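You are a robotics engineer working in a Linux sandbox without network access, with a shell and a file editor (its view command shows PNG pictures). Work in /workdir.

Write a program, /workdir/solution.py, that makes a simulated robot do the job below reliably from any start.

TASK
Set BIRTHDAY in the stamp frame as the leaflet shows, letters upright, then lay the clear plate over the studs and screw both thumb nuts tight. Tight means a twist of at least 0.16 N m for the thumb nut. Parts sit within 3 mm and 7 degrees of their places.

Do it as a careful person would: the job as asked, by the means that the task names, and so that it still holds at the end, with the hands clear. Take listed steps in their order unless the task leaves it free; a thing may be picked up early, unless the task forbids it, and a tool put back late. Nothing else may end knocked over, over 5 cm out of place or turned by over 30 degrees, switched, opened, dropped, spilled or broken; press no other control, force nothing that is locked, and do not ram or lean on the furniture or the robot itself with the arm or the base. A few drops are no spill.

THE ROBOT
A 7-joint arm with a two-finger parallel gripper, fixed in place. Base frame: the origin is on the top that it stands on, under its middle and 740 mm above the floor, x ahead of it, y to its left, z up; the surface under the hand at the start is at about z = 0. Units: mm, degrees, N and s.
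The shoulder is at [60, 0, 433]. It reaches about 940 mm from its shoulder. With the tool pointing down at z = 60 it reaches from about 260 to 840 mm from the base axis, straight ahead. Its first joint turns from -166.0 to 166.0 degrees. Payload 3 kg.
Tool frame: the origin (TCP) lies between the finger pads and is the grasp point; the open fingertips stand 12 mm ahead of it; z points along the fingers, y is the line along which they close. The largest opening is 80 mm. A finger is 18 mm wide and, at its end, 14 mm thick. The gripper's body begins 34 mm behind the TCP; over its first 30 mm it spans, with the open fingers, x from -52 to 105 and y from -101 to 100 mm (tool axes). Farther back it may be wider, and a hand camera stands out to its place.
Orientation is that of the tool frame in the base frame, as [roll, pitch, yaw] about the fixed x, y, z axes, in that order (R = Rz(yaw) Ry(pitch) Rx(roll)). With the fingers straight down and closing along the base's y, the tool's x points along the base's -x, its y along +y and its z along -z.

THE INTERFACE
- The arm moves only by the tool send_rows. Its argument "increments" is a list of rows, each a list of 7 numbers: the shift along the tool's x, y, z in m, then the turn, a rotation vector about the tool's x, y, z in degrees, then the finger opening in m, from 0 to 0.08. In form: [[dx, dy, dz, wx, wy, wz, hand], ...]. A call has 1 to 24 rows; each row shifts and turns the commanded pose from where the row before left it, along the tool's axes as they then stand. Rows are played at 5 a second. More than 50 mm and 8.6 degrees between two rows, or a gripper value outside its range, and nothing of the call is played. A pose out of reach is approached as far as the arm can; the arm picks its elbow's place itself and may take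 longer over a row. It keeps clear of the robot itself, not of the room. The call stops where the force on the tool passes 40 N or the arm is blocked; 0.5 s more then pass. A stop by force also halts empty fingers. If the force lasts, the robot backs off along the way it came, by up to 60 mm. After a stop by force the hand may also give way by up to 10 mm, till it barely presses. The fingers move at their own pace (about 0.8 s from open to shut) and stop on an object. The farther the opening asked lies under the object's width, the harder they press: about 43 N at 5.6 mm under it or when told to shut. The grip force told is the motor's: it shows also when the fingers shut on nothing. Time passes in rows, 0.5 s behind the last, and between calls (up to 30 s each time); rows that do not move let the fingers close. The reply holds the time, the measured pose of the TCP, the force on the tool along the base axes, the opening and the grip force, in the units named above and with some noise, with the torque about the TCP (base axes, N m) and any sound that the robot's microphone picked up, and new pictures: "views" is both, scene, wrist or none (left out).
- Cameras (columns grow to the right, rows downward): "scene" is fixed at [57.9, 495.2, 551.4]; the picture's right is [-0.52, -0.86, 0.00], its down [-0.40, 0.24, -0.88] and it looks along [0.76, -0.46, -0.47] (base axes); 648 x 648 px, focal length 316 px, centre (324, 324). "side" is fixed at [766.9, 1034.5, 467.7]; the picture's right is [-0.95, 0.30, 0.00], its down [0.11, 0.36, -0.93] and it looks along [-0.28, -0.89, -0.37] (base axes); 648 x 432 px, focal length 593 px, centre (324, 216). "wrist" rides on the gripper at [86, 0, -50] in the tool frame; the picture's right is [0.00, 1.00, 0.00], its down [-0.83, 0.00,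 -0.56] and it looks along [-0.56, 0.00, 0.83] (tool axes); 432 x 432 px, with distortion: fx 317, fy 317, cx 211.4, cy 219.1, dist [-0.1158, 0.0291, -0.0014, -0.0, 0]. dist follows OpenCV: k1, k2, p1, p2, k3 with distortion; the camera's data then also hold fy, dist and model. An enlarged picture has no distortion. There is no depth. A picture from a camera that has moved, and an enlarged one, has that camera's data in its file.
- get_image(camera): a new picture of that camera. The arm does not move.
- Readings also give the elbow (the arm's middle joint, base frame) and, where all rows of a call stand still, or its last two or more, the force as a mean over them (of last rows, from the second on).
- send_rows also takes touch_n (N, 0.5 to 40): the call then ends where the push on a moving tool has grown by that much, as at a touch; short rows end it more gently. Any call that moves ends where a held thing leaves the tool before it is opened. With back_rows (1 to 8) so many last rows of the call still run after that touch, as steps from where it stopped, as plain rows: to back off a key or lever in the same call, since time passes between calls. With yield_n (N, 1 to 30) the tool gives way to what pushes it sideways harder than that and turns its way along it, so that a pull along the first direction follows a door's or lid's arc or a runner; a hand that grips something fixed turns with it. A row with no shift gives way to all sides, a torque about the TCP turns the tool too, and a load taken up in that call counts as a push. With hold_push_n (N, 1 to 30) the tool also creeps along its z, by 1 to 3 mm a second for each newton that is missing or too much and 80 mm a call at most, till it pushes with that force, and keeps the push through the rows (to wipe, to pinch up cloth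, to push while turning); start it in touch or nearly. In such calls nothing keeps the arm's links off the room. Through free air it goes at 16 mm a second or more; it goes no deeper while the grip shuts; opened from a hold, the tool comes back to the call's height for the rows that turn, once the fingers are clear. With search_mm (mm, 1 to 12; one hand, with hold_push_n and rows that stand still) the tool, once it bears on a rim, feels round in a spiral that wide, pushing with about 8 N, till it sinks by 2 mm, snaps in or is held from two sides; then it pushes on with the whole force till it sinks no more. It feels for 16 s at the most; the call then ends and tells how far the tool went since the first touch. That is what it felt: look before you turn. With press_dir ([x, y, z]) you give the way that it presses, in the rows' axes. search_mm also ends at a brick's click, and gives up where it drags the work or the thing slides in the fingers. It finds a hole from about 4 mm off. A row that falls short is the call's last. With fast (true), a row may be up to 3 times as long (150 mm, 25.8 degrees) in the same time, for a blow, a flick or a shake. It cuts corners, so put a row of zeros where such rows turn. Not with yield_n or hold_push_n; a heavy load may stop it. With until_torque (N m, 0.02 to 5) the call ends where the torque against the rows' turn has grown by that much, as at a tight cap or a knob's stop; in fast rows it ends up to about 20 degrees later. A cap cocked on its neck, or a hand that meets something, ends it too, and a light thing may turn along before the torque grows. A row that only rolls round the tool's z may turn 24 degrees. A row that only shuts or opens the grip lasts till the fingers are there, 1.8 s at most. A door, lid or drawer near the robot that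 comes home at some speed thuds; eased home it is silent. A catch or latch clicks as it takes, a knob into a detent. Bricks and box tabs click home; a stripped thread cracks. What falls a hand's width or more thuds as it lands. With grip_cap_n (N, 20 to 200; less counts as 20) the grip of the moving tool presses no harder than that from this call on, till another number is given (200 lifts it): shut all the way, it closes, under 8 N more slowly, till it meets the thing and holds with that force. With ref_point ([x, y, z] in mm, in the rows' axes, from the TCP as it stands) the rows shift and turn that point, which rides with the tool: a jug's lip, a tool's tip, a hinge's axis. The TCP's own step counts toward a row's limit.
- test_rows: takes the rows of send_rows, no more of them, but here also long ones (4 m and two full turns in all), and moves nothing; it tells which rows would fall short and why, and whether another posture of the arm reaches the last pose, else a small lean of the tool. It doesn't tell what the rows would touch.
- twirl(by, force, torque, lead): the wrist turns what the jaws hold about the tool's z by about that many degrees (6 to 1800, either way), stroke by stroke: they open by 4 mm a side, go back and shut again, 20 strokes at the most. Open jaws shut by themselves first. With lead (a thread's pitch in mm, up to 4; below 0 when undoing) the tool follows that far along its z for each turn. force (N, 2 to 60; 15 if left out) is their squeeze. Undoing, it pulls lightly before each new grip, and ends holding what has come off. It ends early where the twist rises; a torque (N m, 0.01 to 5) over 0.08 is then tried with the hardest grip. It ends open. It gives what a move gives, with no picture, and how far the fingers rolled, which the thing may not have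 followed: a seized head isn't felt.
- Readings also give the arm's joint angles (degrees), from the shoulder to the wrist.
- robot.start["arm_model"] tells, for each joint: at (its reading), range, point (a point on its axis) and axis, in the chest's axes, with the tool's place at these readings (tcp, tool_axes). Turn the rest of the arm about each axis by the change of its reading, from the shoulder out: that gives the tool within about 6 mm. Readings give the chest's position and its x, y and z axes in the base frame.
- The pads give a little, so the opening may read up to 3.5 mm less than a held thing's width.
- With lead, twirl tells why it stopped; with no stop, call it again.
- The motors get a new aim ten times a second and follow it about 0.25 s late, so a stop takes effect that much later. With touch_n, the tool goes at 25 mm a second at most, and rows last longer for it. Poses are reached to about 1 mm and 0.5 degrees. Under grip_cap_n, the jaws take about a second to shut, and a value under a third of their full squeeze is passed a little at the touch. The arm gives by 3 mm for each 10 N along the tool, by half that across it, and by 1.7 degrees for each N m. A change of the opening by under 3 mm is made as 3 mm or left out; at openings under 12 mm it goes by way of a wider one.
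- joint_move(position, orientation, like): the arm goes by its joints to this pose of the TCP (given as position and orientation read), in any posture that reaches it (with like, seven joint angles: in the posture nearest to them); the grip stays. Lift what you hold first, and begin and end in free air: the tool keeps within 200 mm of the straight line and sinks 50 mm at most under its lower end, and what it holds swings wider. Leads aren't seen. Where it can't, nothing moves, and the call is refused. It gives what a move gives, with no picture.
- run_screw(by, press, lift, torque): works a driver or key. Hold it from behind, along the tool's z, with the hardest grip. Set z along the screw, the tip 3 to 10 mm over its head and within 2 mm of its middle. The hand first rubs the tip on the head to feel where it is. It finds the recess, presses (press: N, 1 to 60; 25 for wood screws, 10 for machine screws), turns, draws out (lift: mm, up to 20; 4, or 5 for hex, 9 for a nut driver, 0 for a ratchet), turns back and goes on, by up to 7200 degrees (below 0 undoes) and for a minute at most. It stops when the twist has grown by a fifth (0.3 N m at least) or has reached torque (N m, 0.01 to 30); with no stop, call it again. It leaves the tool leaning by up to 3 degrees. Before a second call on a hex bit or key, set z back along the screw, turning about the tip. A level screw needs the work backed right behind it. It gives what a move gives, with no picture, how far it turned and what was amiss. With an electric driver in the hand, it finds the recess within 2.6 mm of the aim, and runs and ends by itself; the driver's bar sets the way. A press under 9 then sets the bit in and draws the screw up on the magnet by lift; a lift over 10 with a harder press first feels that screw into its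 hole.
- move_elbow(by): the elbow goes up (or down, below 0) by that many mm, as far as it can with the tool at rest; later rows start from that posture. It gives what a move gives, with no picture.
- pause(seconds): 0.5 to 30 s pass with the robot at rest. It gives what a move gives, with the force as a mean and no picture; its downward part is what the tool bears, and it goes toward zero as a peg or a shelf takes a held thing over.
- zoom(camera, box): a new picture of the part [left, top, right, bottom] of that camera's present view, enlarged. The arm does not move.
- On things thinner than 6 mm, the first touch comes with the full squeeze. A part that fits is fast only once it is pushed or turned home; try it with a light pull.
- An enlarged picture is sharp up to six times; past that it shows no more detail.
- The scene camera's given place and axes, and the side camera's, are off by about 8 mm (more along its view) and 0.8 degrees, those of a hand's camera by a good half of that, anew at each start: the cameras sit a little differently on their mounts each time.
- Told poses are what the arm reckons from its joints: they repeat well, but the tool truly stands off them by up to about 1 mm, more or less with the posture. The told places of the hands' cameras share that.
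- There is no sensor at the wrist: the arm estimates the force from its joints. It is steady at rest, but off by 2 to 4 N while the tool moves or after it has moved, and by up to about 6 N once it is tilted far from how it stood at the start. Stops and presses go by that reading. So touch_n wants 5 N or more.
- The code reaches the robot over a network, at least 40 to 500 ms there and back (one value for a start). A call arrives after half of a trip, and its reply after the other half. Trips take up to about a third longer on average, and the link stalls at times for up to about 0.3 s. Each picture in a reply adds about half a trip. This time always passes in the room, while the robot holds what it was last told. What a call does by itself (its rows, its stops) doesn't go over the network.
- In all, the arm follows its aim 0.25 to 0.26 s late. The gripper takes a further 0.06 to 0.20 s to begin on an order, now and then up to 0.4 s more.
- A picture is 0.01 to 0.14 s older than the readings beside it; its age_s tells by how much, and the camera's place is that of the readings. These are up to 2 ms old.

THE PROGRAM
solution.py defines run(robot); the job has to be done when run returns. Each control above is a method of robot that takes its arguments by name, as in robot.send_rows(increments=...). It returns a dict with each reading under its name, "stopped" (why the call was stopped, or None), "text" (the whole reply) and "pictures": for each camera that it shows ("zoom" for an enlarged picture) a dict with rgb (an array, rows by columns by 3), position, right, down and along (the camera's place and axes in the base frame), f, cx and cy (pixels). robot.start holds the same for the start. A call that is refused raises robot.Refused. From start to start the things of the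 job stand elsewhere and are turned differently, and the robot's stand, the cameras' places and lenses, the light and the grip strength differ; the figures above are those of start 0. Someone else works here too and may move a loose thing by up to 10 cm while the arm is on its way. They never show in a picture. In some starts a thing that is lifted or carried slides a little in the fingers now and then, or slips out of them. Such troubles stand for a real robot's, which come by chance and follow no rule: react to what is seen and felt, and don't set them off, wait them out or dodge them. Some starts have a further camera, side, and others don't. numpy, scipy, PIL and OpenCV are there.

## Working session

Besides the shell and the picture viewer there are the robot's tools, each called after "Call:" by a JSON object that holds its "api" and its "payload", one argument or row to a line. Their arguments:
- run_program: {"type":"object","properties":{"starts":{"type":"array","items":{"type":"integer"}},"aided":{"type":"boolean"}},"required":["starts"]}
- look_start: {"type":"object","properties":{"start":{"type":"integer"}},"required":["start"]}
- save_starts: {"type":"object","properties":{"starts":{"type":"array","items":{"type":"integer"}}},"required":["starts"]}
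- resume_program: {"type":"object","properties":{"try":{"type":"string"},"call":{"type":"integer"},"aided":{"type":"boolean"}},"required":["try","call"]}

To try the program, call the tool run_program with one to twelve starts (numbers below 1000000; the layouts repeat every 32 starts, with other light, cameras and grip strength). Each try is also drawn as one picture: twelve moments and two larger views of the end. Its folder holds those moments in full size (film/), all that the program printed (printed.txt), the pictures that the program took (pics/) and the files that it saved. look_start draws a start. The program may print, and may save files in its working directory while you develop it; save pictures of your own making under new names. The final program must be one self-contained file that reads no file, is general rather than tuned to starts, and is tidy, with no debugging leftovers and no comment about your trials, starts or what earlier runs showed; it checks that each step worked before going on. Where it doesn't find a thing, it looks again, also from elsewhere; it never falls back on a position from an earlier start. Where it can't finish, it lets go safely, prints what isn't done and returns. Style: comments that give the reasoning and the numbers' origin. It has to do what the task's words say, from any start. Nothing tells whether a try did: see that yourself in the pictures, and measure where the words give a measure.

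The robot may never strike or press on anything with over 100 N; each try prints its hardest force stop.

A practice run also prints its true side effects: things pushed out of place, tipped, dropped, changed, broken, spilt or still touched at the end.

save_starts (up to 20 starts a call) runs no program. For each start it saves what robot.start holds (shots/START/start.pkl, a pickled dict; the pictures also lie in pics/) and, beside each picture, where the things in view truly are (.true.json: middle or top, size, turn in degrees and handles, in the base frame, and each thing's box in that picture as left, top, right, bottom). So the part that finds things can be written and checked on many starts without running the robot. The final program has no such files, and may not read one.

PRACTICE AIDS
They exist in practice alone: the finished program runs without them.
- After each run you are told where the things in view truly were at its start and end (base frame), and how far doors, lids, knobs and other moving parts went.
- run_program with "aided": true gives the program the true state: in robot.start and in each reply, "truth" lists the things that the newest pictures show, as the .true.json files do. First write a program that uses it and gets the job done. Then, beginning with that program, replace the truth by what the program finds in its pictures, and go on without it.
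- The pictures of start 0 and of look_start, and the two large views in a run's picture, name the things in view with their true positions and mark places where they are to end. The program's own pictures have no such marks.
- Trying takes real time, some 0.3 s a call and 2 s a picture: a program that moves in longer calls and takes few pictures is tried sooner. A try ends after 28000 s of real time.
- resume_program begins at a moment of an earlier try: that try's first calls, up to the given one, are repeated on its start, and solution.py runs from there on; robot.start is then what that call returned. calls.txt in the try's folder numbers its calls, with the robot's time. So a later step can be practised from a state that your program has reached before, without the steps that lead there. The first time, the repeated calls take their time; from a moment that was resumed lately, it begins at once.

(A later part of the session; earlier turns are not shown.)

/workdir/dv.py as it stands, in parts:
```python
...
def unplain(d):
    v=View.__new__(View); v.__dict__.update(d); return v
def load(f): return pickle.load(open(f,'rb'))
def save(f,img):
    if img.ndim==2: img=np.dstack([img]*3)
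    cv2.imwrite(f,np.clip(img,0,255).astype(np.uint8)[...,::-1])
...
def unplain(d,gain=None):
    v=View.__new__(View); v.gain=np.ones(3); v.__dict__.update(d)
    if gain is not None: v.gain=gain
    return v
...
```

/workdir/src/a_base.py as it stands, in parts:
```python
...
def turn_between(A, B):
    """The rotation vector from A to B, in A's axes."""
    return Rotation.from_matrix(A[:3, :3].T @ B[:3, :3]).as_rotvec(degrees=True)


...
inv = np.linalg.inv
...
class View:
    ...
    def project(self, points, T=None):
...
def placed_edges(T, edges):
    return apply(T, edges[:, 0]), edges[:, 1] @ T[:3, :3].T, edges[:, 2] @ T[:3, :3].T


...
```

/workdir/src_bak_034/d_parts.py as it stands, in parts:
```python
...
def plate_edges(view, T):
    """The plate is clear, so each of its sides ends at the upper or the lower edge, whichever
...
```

```bash
cd /workdir && sed -n 1,310p src/f_kinds.py
```

```text
# ---------------------------------------------------------------- the parts and their grasps
# `tool` is in the part's axes. A rough grasp isn't square to the part, which may turn in it.
Grasp = collections.namedtuple('Grasp', 'cost tool width rough', defaults=[False])


def grasp(cost, width, centre, yaw, pitch, depth, aside=0.0):
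    """The grasp that has the point `centre` between the pads, `depth` mm ahead of the TCP."""
    axes = hand(yaw, pitch)
    return Grasp(cost, pose(np.array(centre) - axes @ (aside, 0, depth), axes), width)


def on_floor(view, T, height, slack):
    """A picture tells a thing's direction better than its distance. So a thing that is seen at
    about this height is slid along its ray onto it; otherwise the answer is None."""
    if T is None or abs(T[2, 3] - height) > slack:
        return None
    return pose(view.on_level(view.project(T[:3, 3]), height), T[:3, :3])


def best_slide(view, axes, marks):
    """Tries all slides of up to 8 mm and pivots of up to 24 degrees in the plane y = 0 of `axes`,
    and returns the one, as for moved(), that puts the marks' edges on steps in their pictures.
    The camera itself may be up to 1.5 mm off sideways."""
    asides = np.arange(-1.5, 1.6, 0.5)
    slides = np.array(list(itertools.product(np.arange(-8, 8.1, 0.25), np.arange(-6, 6.1, 1.5), range(-24, 25, 2))))
    x, z, c, s = slides[:, :1], slides[:, 1:2], np.cos(np.radians(slides[:, 2:])), np.sin(np.radians(slides[:, 2:]))
    scale = view.scale(axes[:3, 3])
    # Of two like fits, the one nearer to no slide wins.
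    score = -0.02 * np.sqrt(norm(slides / (2, 3, 6), axis=1)) - 0.02 * abs(asides[:, None])
    sideways = view.project(apply(axes, (0, 1, 0))) - view.project(axes[:3, 3])
    for image, edges, signed in marks:
        points, tangents, outward = placed_edges(axes, edges)
        at = view.project(points)
        shown = view.shows(at)
        normal = unit(view.project(points + 0.1 * tangents) - at)[:, ::-1] * (1, -1)
        normal *= np.sign(((view.project(points + 0.1 * outward) - at) * normal).sum(1))[:, None]
        p = edges[shown, 0]
        slid = np.stack(np.broadcast_arrays(c * p[:, 0] + s * p[:, 2] + x, p[:, 1], c * p[:, 2] - s * p[:, 0] + z), -1)
        projected = view.project(apply(axes, slid))
        log = cv2.GaussianBlur(np.log(image + 12), (0, 0), 0.2 * scale).reshape(*image.shape[:2], -1)
        gradients = np.gradient(log, axis=(1, 0))
        for row, y in zip(score, asides):
            pixels = np.clip(np.round(projected + y * sideways), 0, view.size - 1).astype(int)
            slope = sum(gradients[k][pixels[..., 1], pixels[..., 0]] * normal[shown, k, None] for k in (0, 1))
            # A step of 15 % in a colour counts nearly in full, and a stronger one no more.
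            row += np.tanh((slope[..., 0] if signed else norm(slope, axis=2)) * scale / 0.25).mean(1)
    y, best = np.unravel_index(score.argmax(), score.shape)
    x, z, pivot = slides[best]
    return np.array([x, asides[y], z, 0, pivot, 0])


class Part:
    """A loose thing. T is its pose as last seen, or None, and `last` where its middle was last known.
    In the hand, `grip` is its grasp and `held` its pose in the tool's axes."""
    turns = (0,)                # the turns about its axis that leave it the same
    # The ways to set it down, as an axis to tip it about and angles. It rests at the first angle,
    # and settles there when it is let go at another: one grasp can't turn it by over 85 degrees.
    stands, lies = [('y', 0)], []
    perches = ()                # the heights that it may come to rest at when it falls on the frame
    squeeze = 25.0
    hover = 55.0                # from this high over its grasp the camera has all of it in view
    steady = 4.0                # a pivot in the fingers under this many degrees is not told from none

    def __init__(self, name, paint=None):
        self.name, self.paint = name, paint
        self.T = self.held = self.last = self.grip = None
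        self.upset = False      # whether it lay or leaned when it was last seen
        self.riders = {}        # the parts that are mounted on it, and their poses in its axes
        self.failed = []        # the tool poses at which a grasp of it failed

    @property
    def points(self):
        return np.vstack(self.bodies)

    @property
    def middle(self):
        return self.points.mean(0)

    def boxes(self, T):
        return [box(T, body.min(0), body.max(0)) for body in self.bodies] \
            + [b for part, own in self.riders.items() for b in part.boxes(T @ own)]

    def outline(self, T):
        return np.vstack([edge_points(*b) for b in self.boxes(T)])

    def floor(self, T):
        return apply(T, self.points)[:, 2].min()

    def standing(self, axes, at):
        """The pose with these axes in which it rests on the table round that point."""
        return pose((*(at - axes @ self.middle)[:2], -(self.points @ axes[2]).min()), axes)

    def rough_grasps(self):
        """Grasps of its head from all sides as it lies, with the fingers closing level."""
        centre, grasps = apply(self.T, self.bodies[0].mean(0)), []
        for yaw, pitch, (depth, extra) in itertools.product(range(0, 360, 15), range(-50, 51, 10), ((8, 0), (11, 0.7), (14, 2.0))):
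            tool = inv(self.T) @ grasp(0, 0, centre, yaw, pitch, depth).tool
            across = apply(inv(tool), self.points)[:, 1]
            width = np.ptp(across)
            grasps.append(Grasp(extra + width / 30, tool @ pose((0, across.min() + width / 2, 0)), width, True))
        return grasps

    def spot(self, view, point):
        """The patch of its paint that is nearest to the point, or None."""
        for faint in (False, True):
            spots = [(norm(view.project(p) - view.project(point)) / view.scale(point), mask)
                     for p, mask in paint_spots(view, self.paint, point[2], faint)]
            away, mask = min(spots, key=lambda s: s[0], default=(99, None))
            if away < 28:
                return mask
        return None

    def paint_share(self, view, mask, T):
        """How much of the mask lies on its painted body."""
        return (mask & view.outline(apply(T, self.painted))).sum() / mask.sum()

    def as_known(self, view):
        """Its pose if it still is about where it was seen, else None."""
        if not self.upset:
            return self.upright(view, self.last, self.floor(self.T))
        # One picture can't better the three that were used for a part that lies or leans.
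        mask = self.spot(view, apply(self.T, self.painted.mean(0)))
        return self.T if mask is not None and self.paint_share(view, mask, self.T) > 0.7 else None

    def settled(self, T, axes=None):
        """The pose, turned about its head to these axes, or else into the nearest way of resting on a
        level top. It is kept from reaching into the table."""
        if axes is None:
            ups = [(rot(axis, angle) @ rot('z', turn))[2] for axis, angle, *_ in self.lies + [('y', 0), ('y', 180)]
                   for turn in self.turns]
            up = T[:3, :3] @ max(ups, key=lambda up: up @ T[2, :3])
            axes = rotvec(unit(np.cross(up, UP)) * np.degrees(np.arccos(min(up[2], 1)))) @ T[:3, :3]
        head = self.bodies[0].mean(0)
        T = pose(apply(T, head), axes) @ pose(-head)
        return shifted(T, max(-self.floor(T), 0) * UP)

    def fallen(self, sights, floors):
        """Its pose from views and their masks, when it isn't upright, and a score of up to 1.
        The paint's outline gives some likely poses; the edges tell them apart."""
        orientations = np.array([rot('z', yaw) @ rot('y', tilt) @ rot('z', roll) for yaw in range(0, 360, 15)
                                 for tilt in range(20, 181, 20) for roll in self.rolls])
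        images = [view.colours() for view, _ in sights]

        def best(guesses):
            fits = []
            for T in guesses:
                for reaches in ((2.5, 1.5), (1.2, 0.8)):
                    T, met = fit_views([(view, image, self.all_edges(view, T)) for (view, _), image in zip(sights, images)],
                                       T, ALL, reaches)
                share = np.mean([self.paint_share(*sight, T) for sight in sights])
                fits.append((T, met * share * (self.floor(T) > -3)))
            dbg('   fits', self.name, [(float(round(s, 2)), round(np.degrees(np.arccos(T[2, 2])))) for T, s in fits])
            return max(fits, key=lambda fit: fit[1])

        guesses = list(itertools.islice(outline_fits(sights, self.painted, orientations), 8))
        # Shade and glare spoil the outline, but most parts end up flat on something. On its head a
        # part shows least of its paint.
        on_head = [self.settled(guesses[0], rot('z', roll) @ rot('x', 180)) for roll in self.rolls]
        first = best(guesses + [self.settled(T) for T in guesses] + on_head)
        # Where only one face shows as paint, that fit has the axis right but may be rolled about it.
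        return max(first, best(self.lying_along(first[0], floors)), key=lambda fit: fit[1])

    def lying_along(self, T, floors):
        """The poses in which it lies on these floors with its head and its axis about as at T."""
        head, heading = self.bodies[0].mean(0), np.degrees(np.arctan2(T[1, 2], T[0, 2]))
        for (axis, angle, *_), floor, turn in itertools.product(self.lies[::2], floors, (0, 180)):
            tipped = rot(axis, angle)
            axes = rot('z', heading + turn - np.degrees(np.arctan2(tipped[1, 2], tipped[0, 2]))) @ tipped
            rest = pose(apply(T, head), axes) @ pose(-head)
            yield shifted(rest, (floor - self.floor(rest)) * UP)

    def fit_held(self, view, tool, held):
        """Its pose in the fingers, and the share of its edges met. The pads leave it free to
        slide and to pivot between them."""
        T = tool @ held
        middle = apply(T, self.bodies[0].mean(0))
        ray = unit(middle - view.eye)
        across = unit(np.cross(tool[:3, 1], ray))
        # In these axes z is the ray, along which the picture tells least.
        axes = pose(middle, np.column_stack([across, np.cross(ray, across), ray]))
        own = inv(axes) @ T
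        slide = best_slide(view, axes, [(image, np.stack(placed_edges(own, edges), 1), signed)
                                        for image, edges, signed in self.marks(view, T)])
        axes = moved(axes, slide)
        edges = np.stack(placed_edges(own, self.edges(view, axes @ own)), 1)
        axes, _ = fit_edges(view, view.colours(), axes, edges, [0, 1], (0.8,), faint=0.004)
        axes, met = fit_edges(view, view.colours(), axes, edges, [0, 1, 2, 4], (0.5, 0.4), faint=0.004)
        return inv(tool) @ axes @ own, met

    def marks(self, view, T):
        """What it is known by: pictures, each with edges and whether their sign counts."""
        return [(view.colours(), self.edges(view, T), False)]


class Peg(Part):
    bodies = (HEAD, STEM, RUBBER)
    painted, rolls, all_edges = HEAD, range(0, 180, 30), staticmethod(peg_edges)
    # It lies on its head's edge and its stem's end.
    lies = [('y', 84, 98), ('y', -84, -98), ('x', 81, 95), ('x', -81, -95)]
    perches = (8, 15, 22)       # in a socket, seated or stuck
    reach = 36.0                # how much is enlarged round it
    # The fingers are 18 mm wide and the sockets 17 apart, so a grasp off the head's middle clears
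    # the neighbour. Only a peg that has fallen over is taken by its stem.
    grasps = [grasp(cost + extra, width, (0, 0, -6), yaw, pitch, depth, aside)
              for yaw, width, cost in ((0, 22, 0), (180, 22, 0), (90, 16, 0.3), (270, 16, 0.3))
              for pitch in (*range(-110, 111, 10), -35, 35)
              for depth, aside, extra in ((8, 0, 0), (8, 2.5, 0.1), (8, -2.5, 0.1), (11, 0, 0.7),
                                          (11, 3, 0.9), (11, -3, 0.9), (14, 0, 2.0))] \
        + [grasp(1.0 + extra, width, (0, 0, -24), yaw, pitch, depth)
           for yaw, width in ((0, 16), (180, 16), (90, 12), (270, 12))
           for pitch in range(80, 281, 10) for depth, extra in ((8, 0), (11, 0.7), (14, 2.0))]

    def __init__(self, letter):
        super().__init__('peg ' + letter, letter)

    def upright(self, view, point, floor):
        near = view.on_level(view.project(point), floor + PEG_HEIGHT)
        return on_floor(view, read_letter(view, self.paint, near, 16), floor + PEG_HEIGHT, 5)

    def edges(self, view, T):
        return np.vstack([peg_edges(view, T, creases=False)] + [edges for _, edges, _ in self.marks(view, T)[1:]])

    def marks(self, view, T):
        ink = [(paint_image(view, self.paint), ink_edges(self.paint)[::2], True)]
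        # Of a peg that lay, it isn't known which way round the letter stands.
        readable = not self.upset and bool(apply(inv(T), view.eye)[2] > 20)
        return [(view.colours(), peg_edges(view, T), False)] + ink * readable


class Nut(Part):
    bodies = (corners((-11, -11, -10), (11, 11, 0)), corners((-6, -6, -14), (6, 6, -10)))
    turns = range(0, 360, 15)
    painted, rolls, all_edges = NUT, [0], staticmethod(nut_edges)
    stands, lies = [('y', 0, -15, 15)], [('y', 90, 80, 105)]
    perches = (47, 53)          # on the plate, or on a stud's tip
    reach = 30.0
    grasps = [grasp(extra, 23, (0, 0, -5), 0, pitch, depth) for pitch in range(-180, 180, 5)
              for depth, extra in ((6, 0), (9, 0.5), (12, 1.5), (14, 2.5))]

    @property
    def points(self):
        return NUT

    def boxes(self, T):
        return [box(T @ flat(0, 0, 0, yaw), (-11.3, -5, -12), (11.3, 5, 0)) for yaw in range(0, 180, 45)]

    def upright(self, view, point, floor):
        near = view.on_level(view.project(point), floor + 14)
        return on_floor(view, upright_nut(view, near, 14), floor + 14, 4.5)

    def fallen(self, sights, floors):
        T, score = super().fallen(sights, floors)
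        # Its x is turned to point up the slope, so that one of its grasps closes level.
        return T @ flat(0, 0, 0, np.degrees(np.arctan2(T[2, 1], T[2, 0]))), score

    def edges(self, view, T):
        return nut_edges(view, T)


class Plate(Part):
    bodies = (PLATE,)
    turns = (0, 180)
    perches = (41, 48, 55)      # over both studs, over one, or on their tips
    reach = 120.0
    squeeze = 30.0
    hover = 145.0
    steady = 1.5
    # Gripped 35 mm off its middle, one of its holes lies in the camera's view.
    grasps = [grasp(abs(x + 35) / 40 + extra, 30, (x, 0, -3), 0, pitch, depth) for x in range(-85, 86, 10)
              for pitch in range(-25, 41, 5) for depth, extra in ((6, 0), (8, 0.3), (10, 0.8))]

    def fit_held(self, view, tool, held):
        T, met = fit_plate([view], lengthwise(tool @ held, 8, 4), ALL, (3.0, 1.5, 0.8))
        return inv(tool) @ T, met

    def as_known(self, view):
        T, met = fit_plate([view], lengthwise(self.T, 48, 8), LEVEL, (4.0, 2.0, 1.0))
        dbg('   plate as known', T[:3, 3] - self.T[:3, 3], 'met %.2f' % met)
        return T if met > 0.45 else None


class Frame(Part):
    bodies = (corners((-105, -22, -16.5), (105, 22, 0)),
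              *(corners((x - r, -r, 0), (x + r, r, top)) for x in (-STUD_X, STUD_X)
                for r, top in ((7.5, COLLAR_TOP), (3, STUD_TOP))))
    middle = np.zeros(3)
    squeeze = 40.0
    hover = 110.0

    @property
    def clamped(self):
        return any(isinstance(part, Plate) for part in self.riders)

    @property
    def points(self):
        """It stands on its pegs' tips once the plate keeps them from being pushed up."""
        return np.vstack([*self.bodies] + [RUBBER + PEG_TOP * UP] * self.clamped)

    @property
    def grasps(self):
        """By its sides near the middle, where it hangs level. Only 6.5 mm of them stand out of the
        holder. Grasps are left out in which the hand would meet what is on the frame."""
        room = Room()
        room.put(self.name, self.boxes(np.eye(4)))
        grasps = [grasp(abs(x) / 25 + extra, 44, (x, 0, 9 * np.sin(np.radians(pitch)) - depth), yaw, pitch, 12)
                  for x in range(-30, 31, 10) for yaw in (0, 180) for pitch in range(0, 21, 5)
                  for depth, extra in ((11, 0), (5.3, 0.3))]
        return [grip for grip in grasps if room.clearance(grip.tool, 56, ('table', 'stand')) > 3]
```

```bash
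cd /workdir && export PYTHONPATH=/workdir:/tmp:$PYTHONPATH; grep -n "def fit_plate" -B48 -A28 src/d_parts.py; grep -n "def lengthwise" -A8 src/*.py; grep -n "def fit_views" -A45 src/a_base.py; cat > /tmp/h76.py <<'E'
from dv import *
ims=[]
for n in (367,370):
    name,v,tool,h0,h1,gap=load('runs/057_start76/held%d.pkl'%n); v=unplain(v)
    im=v.rgb.copy(); raw=im.copy()
    for h,c in ((h0,(255,0,0)),(h1,(0,0,255))):
        P=placed_edges(tool@h,plate_edges(v,tool@h))[0]
        for p in v.project(P): cv2.circle(im,(int(p[0]),int(p[1])),1,c,-1)
    print(im.shape,(inv(h0)@h1)[:3,3],turn_between(h0,h1))
    ims.append(np.hstack([raw,im]))
w=max(i.shape[1] for i in ims)
save('pics/h76.png',np.vstack([cv2.copyMakeBorder(i,0,0,0,w-i.shape[1],0) for i in ims]))
E
python /tmp/h76.py
```

```text
181-                                                   for side in (-1, 1) for z in np.arange(10.5, 13.6, 0.5)]])
182-    # The head hides the points whose rays pass its lower face.
183-    passing = boss[:, 0] + (eye - boss[:, 0]) * (-10 - boss[:, 0, 2:]) / (eye[2] - boss[:, 0, 2:])
184-    # Seen from less than 12 degrees above, the bore is too thin a slit.
185-    bore = circle_edges(NUT_BORE, 0, -1)[:len(RING) * (unit(eye)[2] > 0.2)]
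186-    return np.vstack([circle_edges(NUT_RIM), bore, circle_edges(NUT_RIM, -10)[near], boss[norm(passing[:, :2], axis=1) > 12.5]])
187-
188-
189-def upright_nut(view, near, slack):
190-    """The pose of an upright nut within `slack` mm of `near`, or None. It is found by its dark
191-    bore, since glare can bleach the brass."""
192-    step = 0.5
193-    level = pose(near)
194-    image, shown = view.flatten(level, (slack + 12, slack + 12), step, np.log(red_image(view) + 12))
195-    if not shown.any():
196-        return None
197-
198-    def paint(x, y):
199-        r = np.hypot(x, y) * step
200-        return np.where(r < 10, -1.0 * (r < NUT_BORE), np.nan)
201-
202-    for score, column, row, _ in pattern_matches(image, shown, (paint, int(11 / step)), [0], 3):
203-        if score > 0.5:
204-            T = level @ pose(((column - len(image) // 2) * step, (row - len(image) // 2) * step, 0))
205-            T, met = fit_edges(view, view.colours(), T, nut_edges(view, T), [0, 1, 2], (2.0, 1.2, 0.7), faint=0.008)
206-            if met > 0.8:
207-                return T
208-    return None
209-
210-
211-def plate_image(view):
212-    """Darker where green outweighs red and blue. It does by 10 % on the plate, in light and shade
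213-    alike, by 3 % on the table, and not at all on wood and on the holder."""
214-    red, green, blue = cv2.split(view.colours())
215-    return 120 - 300 * np.clip((green - (red + blue) / 2) / (green + 12), 0, 0.12)
216-
217-
218-def slab_edges(view, T, edges, thickness):
219-    """A slab's outline, from the edges of its top: the sides that face the camera end at their foot."""
220-    eye, edges = apply(inv(T), view.eye), edges.copy()
221-    edges[(((eye - edges[:, 0]) * edges[:, 2]).sum(1) > 0) == (eye[2] > 0), 0, 2] = -thickness
222-    return edges
223-
224-
225-PLATE_EDGES = np.vstack([rectangle_edges(0, 200, 30, spacing=2.5)]
226-                        + [circle_edges(PLATE_HOLE, 0, -1, x)[::2] for x in (-STUD_X, STUD_X)])
227-
228-
229:def fit_plate(views, guesses, free, reaches):
230-    """The best fit of the plate's outline from these first guesses, and the share of it that is met."""
231-    images = [plate_image(view) for view in views]
232-
233-    def fit(T):
234-        for reach in reaches:
235-            T, met = fit_views([(view, image, slab_edges(view, T, PLATE_EDGES, 6)) for view, image in zip(views, images)],
236-                               T, free, (reach,), True, 0.003)
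237-        return T, met
238-
239-    return max(map(fit, guesses), key=lambda answer: answer[1])
240-
241-
242-def lengthwise(T, most, step):
243-    """Guesses along the plate's length, which only its ends and holes tell."""
244-    return [T @ pose((x, 0, 0)) for x in sorted(range(-most, most + 1, step), key=abs)]
245-
246-
247-def match_plate(view, near, slack, least):
248-    """The rough pose of the plate, lying level within `slack` mm of the point `near`, or None."""
249-    step, rim = 2.0, 10.0
250-    image, shown = view.flatten(pose(near - 3 * UP), (slack + 115, slack + 115), step, -plate_image(view) / 100)
251-    if not shown.any():
252-        return None
253-
254-    def paint(x, y):
255-        out = np.maximum(abs(x) * step - 100, abs(y) * step - 15)
256-        return np.where(out < rim, 1.0 * (out < 0), np.nan)
257-
src/d_parts.py:242:def lengthwise(T, most, step):
src/d_parts.py-243-    """Guesses along the plate's length, which only its ends and holes tell."""
src/d_parts.py-244-    return [T @ pose((x, 0, 0)) for x in sorted(range(-most, most + 1, step), key=abs)]
src/d_parts.py-245-
src/d_parts.py-246-
src/d_parts.py-247-def match_plate(view, near, slack, least):
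src/d_parts.py-248-    """The rough pose of the plate, lying level within `slack` mm of the point `near`, or None."""
src/d_parts.py-249-    step, rim = 2.0, 10.0
src/d_parts.py-250-    image, shown = view.flatten(pose(near - 3 * UP), (slack + 115, slack + 115), step, -plate_image(view) / 100)
235:def fit_views(sights, T, free, reaches, signed=False, faint=0.015):
236-    """Moves a model until its edges lie on steps in the pictures.
237-
238-    A sight is a view, its image and the edges that it shows, as rows of point, tangent and outward
239-    normal. `free` lists which of the six motions of moved() may change. Returns the pose and the
240-    share of the shown edges that were met."""
241-    met = 0.0
242-    for reach in reaches:
243-        steps, shown = [], 0
244-        for view, image, edges in sights:
245-            points, tangents, outward = placed_edges(T, edges)
246-            ok, found, normal, strength = edge_offsets(view, image, points, tangents, outward, reach, signed)
247-            ok &= strength > faint
248-            shown += view.shows(view.project(points), 4).sum()
249-            if ok.sum() >= 12:
250-                steps.append((view, edges[ok, 0], found[ok], normal[ok], view.scale(points[ok].mean(0))))
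251-        if not steps:
252-            return T, 0.0
253-
254-        def misses(values):
255-            tried = moved(T, np.eye(6)[:, free] @ values)
256-            # The faint pull towards the guess settles motions that the edges leave open.
257-            return np.concatenate([((view.project(apply(tried, points)) - found) * normal).sum(1) / scale
258-                                   for view, points, found, normal, scale in steps] + [0.01 * values])
259-
260-        fit = least_squares(misses, np.zeros(len(free)), loss='cauchy', f_scale=0.3 * reach, max_nfev=12)
261-        T = moved(T, np.eye(6)[:, free] @ fit.x)
262-        # An edge is met within 0.35 mm or a pixel; several views agree to some 0.6 mm only.
263-        met = (abs(fit.fun[:-len(free)]) < max(0.35 if len(sights) == 1 else 0.6, 1 / steps[0][-1])).sum() / shown
264-    return T, met
265-
266-
267-def fit_edges(view, image, T, edges, *arguments, **options):
268-    return fit_views([(view, image, edges)], T, *arguments, **options)
269-
270-
271-def red_image(view):
272-    """The red channel, in which wood is brightest against holes, ink and the black holder."""
273-    return view.rgb[..., 0].astype(np.float32)Traceback (most recent call last):
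  File "/tmp/h76.py", line 7, in <module>
    P=placed_edges(tool@h,plate_edges(v,tool@h))[0]
                          ^^^^^^^^^^^
NameError: name 'plate_edges' is not defined. Did you mean: 'placed_edges'?
```

```bash
cd /workdir && export PYTHONPATH=/workdir:/tmp:$PYTHONPATH; sed -i 's/plate_edges(v,tool@h)/slab_edges(v,tool@h,PLATE_EDGES,6)/' /tmp/h76.py; python /tmp/h76.py; grep -h "held plate" runs/0[3-5]*/log.txt | awk '{print $4,$6,$8,$10,$12,$13}' | sort -k5,5n | awk '{printf "%s | ",$0} END{print NR}' | cut -c1-5000
```

```text
(432, 432, 3) [16.18  0.74  1.27] [-12.1    0.23  -0.04]
(432, 432, 3) [-0.39  0.16 -0.82] [-0.45 -0.01 -0.05]
-0.41 -0.27 0.54 0.0 0.72  | 0.08 0.01 1.31 0.1 0.80  | 0.34 -0.07 0.67 0.4 0.80  | -0.10 -0.22 1.56 0.3 0.81  | 4.34 -0.11 -1.34 5.4 0.82 SLID | -0.29 0.05 -0.07 -0.0 0.83  | 0.76 0.27 0.79 1.2 0.83  | -0.30 -0.04 -1.17 0.1 0.84  | -2.66 0.01 4.02 0.2 0.85 SLID | 0.36 -0.06 -0.07 0.2 0.85  | 3.56 -0.27 -8.57 0.6 0.85 SLID | 6.30 0.10 3.13 4.0 0.85 SLID | -0.13 -0.26 -0.24 0.7 0.87  | -0.19 -0.09 1.22 0.2 0.87  | -0.52 0.03 -0.24 0.4 0.87  | 0.08 -0.22 -0.08 0.1 0.88  | 0.10 0.04 -0.59 -0.0 0.88  | 0.15 0.10 -0.26 -0.2 0.88  | 0.32 -0.03 0.82 0.3 0.88  | 0.32 0.03 -0.17 0.1 0.88  | 5.13 -0.10 2.04 7.0 0.88 SLID | -0.28 -0.05 -0.17 -0.1 0.89  | -3.29 -0.01 7.08 -0.2 0.89 SLID | 0.12 0.05 1.22 0.1 0.89  | 0.29 0.06 -0.10 0.4 0.89  | 0.32 -0.32 0.11 0.2 0.89  | 0.40 -0.01 -0.08 0.5 0.89  | 0.43 -0.16 0.31 0.3 0.89  | 0.77 0.04 1.86 0.5 0.89  | 1.57 0.12 1.32 2.6 0.89 SLID | -0.02 -0.03 -0.27 0.1 0.90  | -0.17 0.03 0.43 0.6 0.90  | -0.51 0.27 0.43 0.5 0.90  | 0.08 0.04 1.15 0.0 0.90  | 0.16 -0.11 0.14 0.2 0.90  | 0.21 -0.00 0.06 0.4 0.90  | 0.24 0.09 0.10 0.2 0.90  | -0.13 -0.34 0.17 0.0 0.91  | -0.37 0.03 0.71 0.2 0.91  | -2.17 0.11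 1.22 0.7 0.91 SLID | 0.06 0.02 0.58 0.3 0.91  | 0.25 -0.14 -0.04 -0.1 0.91  | 0.26 0.07 0.29 0.1 0.91  | 0.64 -0.42 -0.09 0.4 0.91  | -0.04 -0.17 0.30 0.1 0.92  | -0.04 0.01 -0.34 0.2 0.92  | -0.19 0.16 -0.15 -0.1 0.92  | -0.35 -0.02 -0.04 0.0 0.92  | -0.90 0.01 -0.56 0.1 0.92  | 0.34 -0.04 -0.70 0.1 0.92  | -0.01 0.11 0.35 0.4 0.93  | -0.03 0.11 1.07 0.1 0.93  | -0.04 -0.23 -0.64 0.1 0.93  | -0.33 0.11 -0.08 -0.4 0.93  | 0.39 -0.03 -0.01 0.4 0.93  | 0.43 -0.11 0.57 0.3 0.93  | -0.03 0.08 0.19 -0.0 0.94  | 0.07 -0.09 -0.45 0.1 0.94  | 0.17 0.24 -0.22 0.3 0.94  | 0.20 0.09 0.43 0.0 0.94  | -0.35 -0.01 -0.18 0.3 0.95  | -1.92 -0.09 0.45 0.4 0.95 SLID | 0.04 0.04 0.69 0.8 0.95  | 0.23 -0.01 0.83 0.4 0.95  | 2.87 -0.16 2.83 2.6 0.95 SLID | -0.33 0.05 1.02 0.1 0.96  | -1.13 0.03 -0.22 0.4 0.96 SLID | 0.15 -0.00 0.13 0.1 0.96  | 0.62 -0.20 0.60 0.3 0.96  | -0.21 -0.33 1.10 0.0 0.97  | -0.52 0.53 1.10 -0.3 0.97  | -0.13 0.03 0.63 0.0 0.98  | -0.17 -0.06 -0.05 0.1 0.98  | 0.01 -0.13 -1.24 0.7 0.98  | -2.26 -0.31 3.18 0.5 0.99 SLID | 0.18 0.04 1.05 -0.1 0.99  | -13.01 0.11 9.69 0.2 1.00 SLID | 0.70 -0.01 0.31 -0.1 1.00  | 0.89 -0.04 0.24 -0.0 1.00  | 79
```

View /workdir/pics/h76.png

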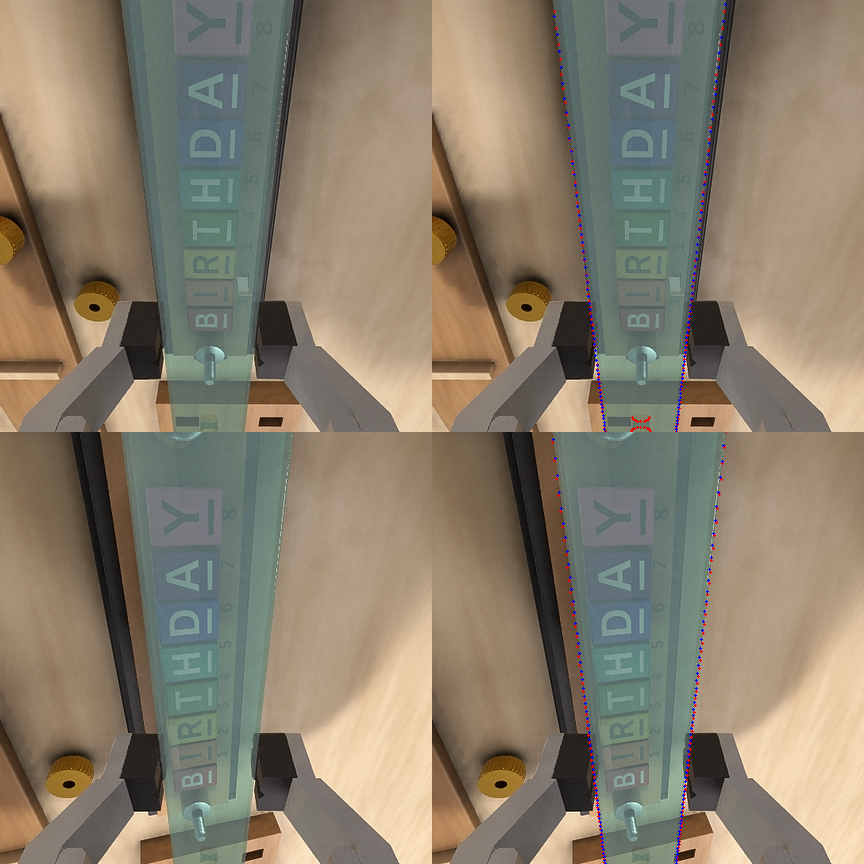

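```bash
cd /workdir && cat src/i_plan.py; grep -n "def free_spots" -A32 src/h_bench.py; sed -n 205,234p src/a_base.py
```

```text
# ---------------------------------------------------------------- choosing grasps
# A place is a part's pose with a cost, and the angle that it is to be turned there, clockwise.
# A stance is the hand's pose and opening for one place.
Place = collections.namedtuple('Place', 'cost T span', defaults=[0])
Stance = collections.namedtuple('Stance', 'cost place tool opening')
Move = collections.namedtuple('Move', 'cost grasp start end')


def worst(measure, tools, *arguments):
    """The highest of the measure's answers for these poses, or None if one of them is None."""
    answers = list(itertools.takewhile(lambda answer: answer is not None, (measure(T, *arguments) for T in tools)))
    return max(answers) if len(answers) == len(tools) else None


def as_it_lies(part, T, at):
    """The places at that point of the table in which the part is tilted as it is at T."""
    return [Place(0, part.standing(rot('z', yaw) @ T[:3, :3], at)) for yaw in range(0, 360, 30)]


class Planner:
    """Finds the cheapest grasp for taking a part from one place to another. A cost of 1 stands
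    for a lean of 40 degrees, or for 3 mm of clearance where 5 are wanted."""

    def __init__(self, room, part, grasps=None):
        self.room, self.part, self.but = room, part, (part.name,)
        self.grasps = grasps or part.grasps
        self.known = {}

    def strain(self, tool):
        """The cost of a pose for the arm, or None where it can't be had."""
        # Leaning by more than 53 degrees, the hand's body would be on the table.
        if tool[2, 2] > -0.6:
            return None
        spare = min(reserve(tool), reserve(shifted(tool, self.part.hover * UP)))
        roll = lean_and_roll(tool)[1]
        margin = min(roll - ROLL_RANGE[0], ROLL_RANGE[1] - roll)
        if spare < 0 or margin < 0:
            return None
        # A grasp that failed counts twice, and once against all that close the same way.
        failures = sum(1 + (norm((T - tool)[:3, 3]) < 5 and norm(turn_between(T, tool)) < 15) for T in self.part.failed
                       if norm((T - tool)[:3, 3]) < 25 and abs(T[:3, 1] @ tool[:3, 1]) > 0.94)
        # Leaning with the wrist straight or bent back, the forearm may spin round to its stop.
        lean = tilt_of(tool) * (1 if nominal_joints(tool)[5] > 10 else 1.6)
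        return lean / 40 + max(15 - spare, 0) / 20 + max(20 - margin, 0) / 40 + failures

    def crowding(self, tool, width):
        """The cost of what stands round the hand and the opening that goes with it, or None."""
        best = None
        for play, cost in ((6, 0.0), (3, 0.6)):
            opening = width + 2 * play
            # The fingertips may come close to what is under them, but want room at their sides.
            clear = self.room.clearance(shifted(tool, 3 * UP), opening, self.but)
            if clear < 0.5 or min(self.room.clearance(tool, gap, self.but) for gap in (opening, width)) < 0.7:
                continue
            cost += max(5 - clear, 0) / 2
            if best is None or cost < best[0]:
                best = cost, opening
            if cost < 0.6:
                break
        return best

    def options(self, places):
        """For each grasp, its stances at these places by the arm's cost alone, cheapest first."""
        key = id(places)
            table = {}
            for place in places:
                turned = np.array([place.T @ flat(0, 0, 0, -a) for a in np.arange(0, place.span + 1, 22.5)])
                for k, grip in enumerate(self.grasps):
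                    tools = turned @ grip.tool
                    strain = worst(self.strain, tools)
                    if strain is not None:
                        table.setdefault(k, []).append((place.cost + strain, place, tools))
            self.known[key] = places, {k: sorted(rows, key=lambda r: r[0]) for k, rows in table.items()}, {}
        return self.known[key][1:]

    def stance(self, k, places):
        table, stances = self.options(places)
        if k not in stances:
            best = None
            for cost, place, tools in table.get(k, ()):
                if best and cost >= best.cost:
                    break
                crowding = worst(self.crowding, tools, self.grasps[k].width)
                if crowding and (best is None or cost + crowding[0] < best.cost):
                    best = Stance(cost + crowding[0], place, tools[0], crowding[1])
            stances[k] = best
        return stances[k]

    def cheapest(self, sources, targets):
        starts, ends = self.options(sources)[0], self.options(targets)[0]
        grasps, best = self.grasps, None
        for least, k in sorted((grasps[k].cost + starts[k][0][0] + ends[k][0][0], k) for k in starts if k in ends):
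            if best and least >= best.cost:
                break
            start = self.stance(k, sources)
            end = start and self.stance(k, targets)
            if end and (best is None or grasps[k].cost + start.cost + end.cost < best.cost):
                best = Move(grasps[k].cost + start.cost + end.cost, grasps[k], start, end)
        return best

    def stages(self, at):
        """The ways to stand the part at that point of the table, and the ways to lay it there.
        Each is a list of places that come to the same."""
        part = self.part

        def ways(tips, yaws):
            stages = [[Place(abs(angle - angles[0]) / 30, part.standing(
                rot('z', azimuth(at) + yaw) @ rot(axis, angle) @ rot('z', turn), at)) for angle in angles for turn in part.turns]
                for axis, *angles in tips for yaw in yaws]
            return [stage for stage in stages if self.room.distance(part.outline(stage[0].T), ('table', part.name)).min() > 12]

        return ways(part.stands, range(0, 360 // len(part.turns), 30)), ways(part.lies, range(0, 360, 45))

    def plan(self, goals, spots):
        """The next move or None, and whether it ends at a goal. If the part is upset, or no one grasp
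        suits both ends, it first goes to the table at one of the `spots`."""
        direct = None if self.part.upset else self.cheapest(self.here, goals)
        if direct and direct.cost < 4.5:
            return direct, True
        cost, first = next((way for way in (self.staged(goals, at) for at in spots) if way[1]), (np.inf, None))
        # A second grasp takes time and is one more chance for a slip.
        return (direct, True) if direct and direct.cost < cost + 1 else (first, False)

    def staged(self, goals, at):
        """The cost of the way over that point of the table, and its first move or None."""
        part = self.part
        upright, lying = self.stages(at)
        cost, first = self.by_way_of(upright, goals)
        if first and first.start.cost < 3:
            return cost, first
        # Where it is hemmed in or far off, it is safer just to get it out, though that leaves it
        # lying or takes a rough grasp.
        ways = [(0, cost, first), (0, *self.by_way_of(lying, sum(upright[::2], [])))]
        if part.paint and norm((part.last - at)[:2]) > 40:
            move = Planner(self.room, part, part.rough_grasps()).cheapest(self.here[:1], as_it_lies(part, part.T, at))
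            ways.append((1.5, move and move.cost + 3, move))
        return min(((extra + move.start.cost, cost, move) for extra, cost, move in ways if move),
                   key=lambda way: way[0], default=(0, np.inf, None))[1:]

    def here(self):
        return [Place(0, self.part.T @ flat(0, 0, 0, turn)) for turn in self.part.turns]

    def by_way_of(self, stages, goals):
        ways = []
        for stage in stages:
            first = self.cheapest(self.here, stage)
            second = first and self.cheapest(stage, goals)
            if second:
                ways.append((first.cost + second.cost, first))
        return min(ways, key=lambda way: way[0], default=(np.inf, None))

    def slide(self, spare, loose=()):
        """The hand's poses for sliding the plate, with the shut fingertips on it, by the shortest
        straight way to where it lies flat with room for a finger and `spare` mm on each side; or
        None. The `loose` things count as gone."""
        plate, room, but = self.part, self.room, ('table', self.part.name, *loose)
        level = flat(*plate.last[:2], 6, yaw_of(plate.T))
        # It pivots under the fingertips where an end rubs on something, so its ends count as narrower.
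        outline = plate.outline(np.eye(4))
        outline[:, 1] *= 1 - abs(outline[:, 0]) / 200
        outline = apply(level, outline)
        fingers = apply(level, [[(x + dx, y, -3) for dx in (-12, 0, 12) for y in (-35, -26, -17, 17, 26, 35)]
                                for x in range(-55, 56, 10)])

        def overlap(shift):
            """How many points of its outline, which lie 4 mm apart, are inside other things."""
            return (room.distance(outline + shift, but) < -1).sum()

        def hand_poses(way, length):
            for pitch, turn in itertools.product((0, -15, 15), (90, 270, 0, 180)):
                axes = hand(yaw_of(level) + turn, pitch)
                poses = [pose(level[:3, 3] + s * way - axes @ (0, 0, 12), axes) for s in range(0, length + 1, 4)]
                if worst(self.strain, poses[::-4]) is not None and all(room.clearance(T, 0, but) > 1 for T in poses[::2]):
                    yield poses

        # It may slide off what it leans on, but not run into anything.
        ways = [(rot('z', angle)[:, 0], overlap(0)) for angle in range(0, 360, 3)]
        for length in range(4, 260, 4):
            ways = [(way, now) for way, before in ways for now in [overlap(length * way)] if now <= before]
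            for way, now in ways:
                if length >= 16 and not now and any(room.distance(points + length * way, but).min() > spare for points in fingers):
                    for poses in hand_poses(way, length):
                        return poses
        return None
314:    def free_spots(self, part):
315-        """Up to four places on the bare table, well within reach, with room for the part and the
316-        hand; the best one first."""
317-        if not len(self.bare):
318-            return []
319-        room = np.minimum(self.room.distance(self.bare + 10 * UP, ('table', part.name)), 110)
320-        # A long part needs room at its ends, too, in one way of laying it at least.
321-        ends = [[side * 0.4 * np.ptp(part.points[:, 0]) * rot('z', yaw)[:, 0] for side in (-1, 0, 1)] for yaw in range(0, 180, 30)]
322-        away, nearest = KDTree(self.bare).query(self.bare + np.array(ends)[:, :, None])
323-        room = np.where(away < 12, room[nearest], 0).min(1).max(0)
324-        cost = -3 * room + np.array([2 * max(abs(radius(p) - 520) - 60, 0) + 0.2 * norm(p - part.last) for p in self.bare])
325-        spots = []
326-        for k in cost.argsort():
327-            if room[k] > 35 and all(norm(self.bare[k] - spot) > 70 for spot in spots):
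328-                spots.append(self.bare[k])
329-        return spots[:4]
    line = at[:, None] + steps[None, :, None] * normal[:, None]
    # Five parallel lines are averaged against the grain of the picture.
    wide = (line[None] + np.arange(-2, 3)[:, None, None, None] * along[None, :, None]).astype(np.float32)
    values = np.mean([cv2.remap(image, w, None, cv2.INTER_LINEAR, borderMode=cv2.BORDER_REPLICATE)
                      for w in wide], 0).reshape(len(at), len(steps), -1)
    slope = np.gradient(cv2.GaussianBlur(values, (7, 1), 1.4).reshape(values.shape), axis=1) * 2
    slope = slope[..., 0] if signed else norm(slope, axis=2)
    # Of two like steps the nearer one wins.
    best = (slope * (1 - 0.4 * (steps / steps[-1]) ** 2))[:, 2:-2].argmax(1) + 2
    rows = np.arange(len(at))
    for _ in range(2):
        best = np.clip(best + np.sign(slope[rows, best + 1] - slope[rows, best - 1]).astype(int)
                       * (np.maximum(slope[rows, best + 1], slope[rows, best - 1]) > slope[rows, best]),
                       1, len(steps) - 2)
    before, peak, after = (slope[rows, best + k] for k in (-1, 0, 1))
    shift = steps[best] + np.clip(0.25 * (after - before) / np.maximum(2 * peak - before - after, 1e-6), -0.5, 0.5)
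    found = at + shift[:, None] * normal
    ok = (peak >= np.maximum(before, after)) & (peak > 0) & view.shows(at, 4) & view.shows(found, 4)
    return ok, found, normal, peak / (values[rows, best].mean(1) + 12)


def placed_edges(T, edges):
    return apply(T, edges[:, 0]), edges[:, 1] @ T[:3, :3].T, edges[:, 2] @ T[:3, :3].T


def moved(T, x):
    """The pose after a shift x[:3] and a turn x[3:], both along its own axes."""
    return T @ pose(x[:3], rotvec(x[3:]))
```

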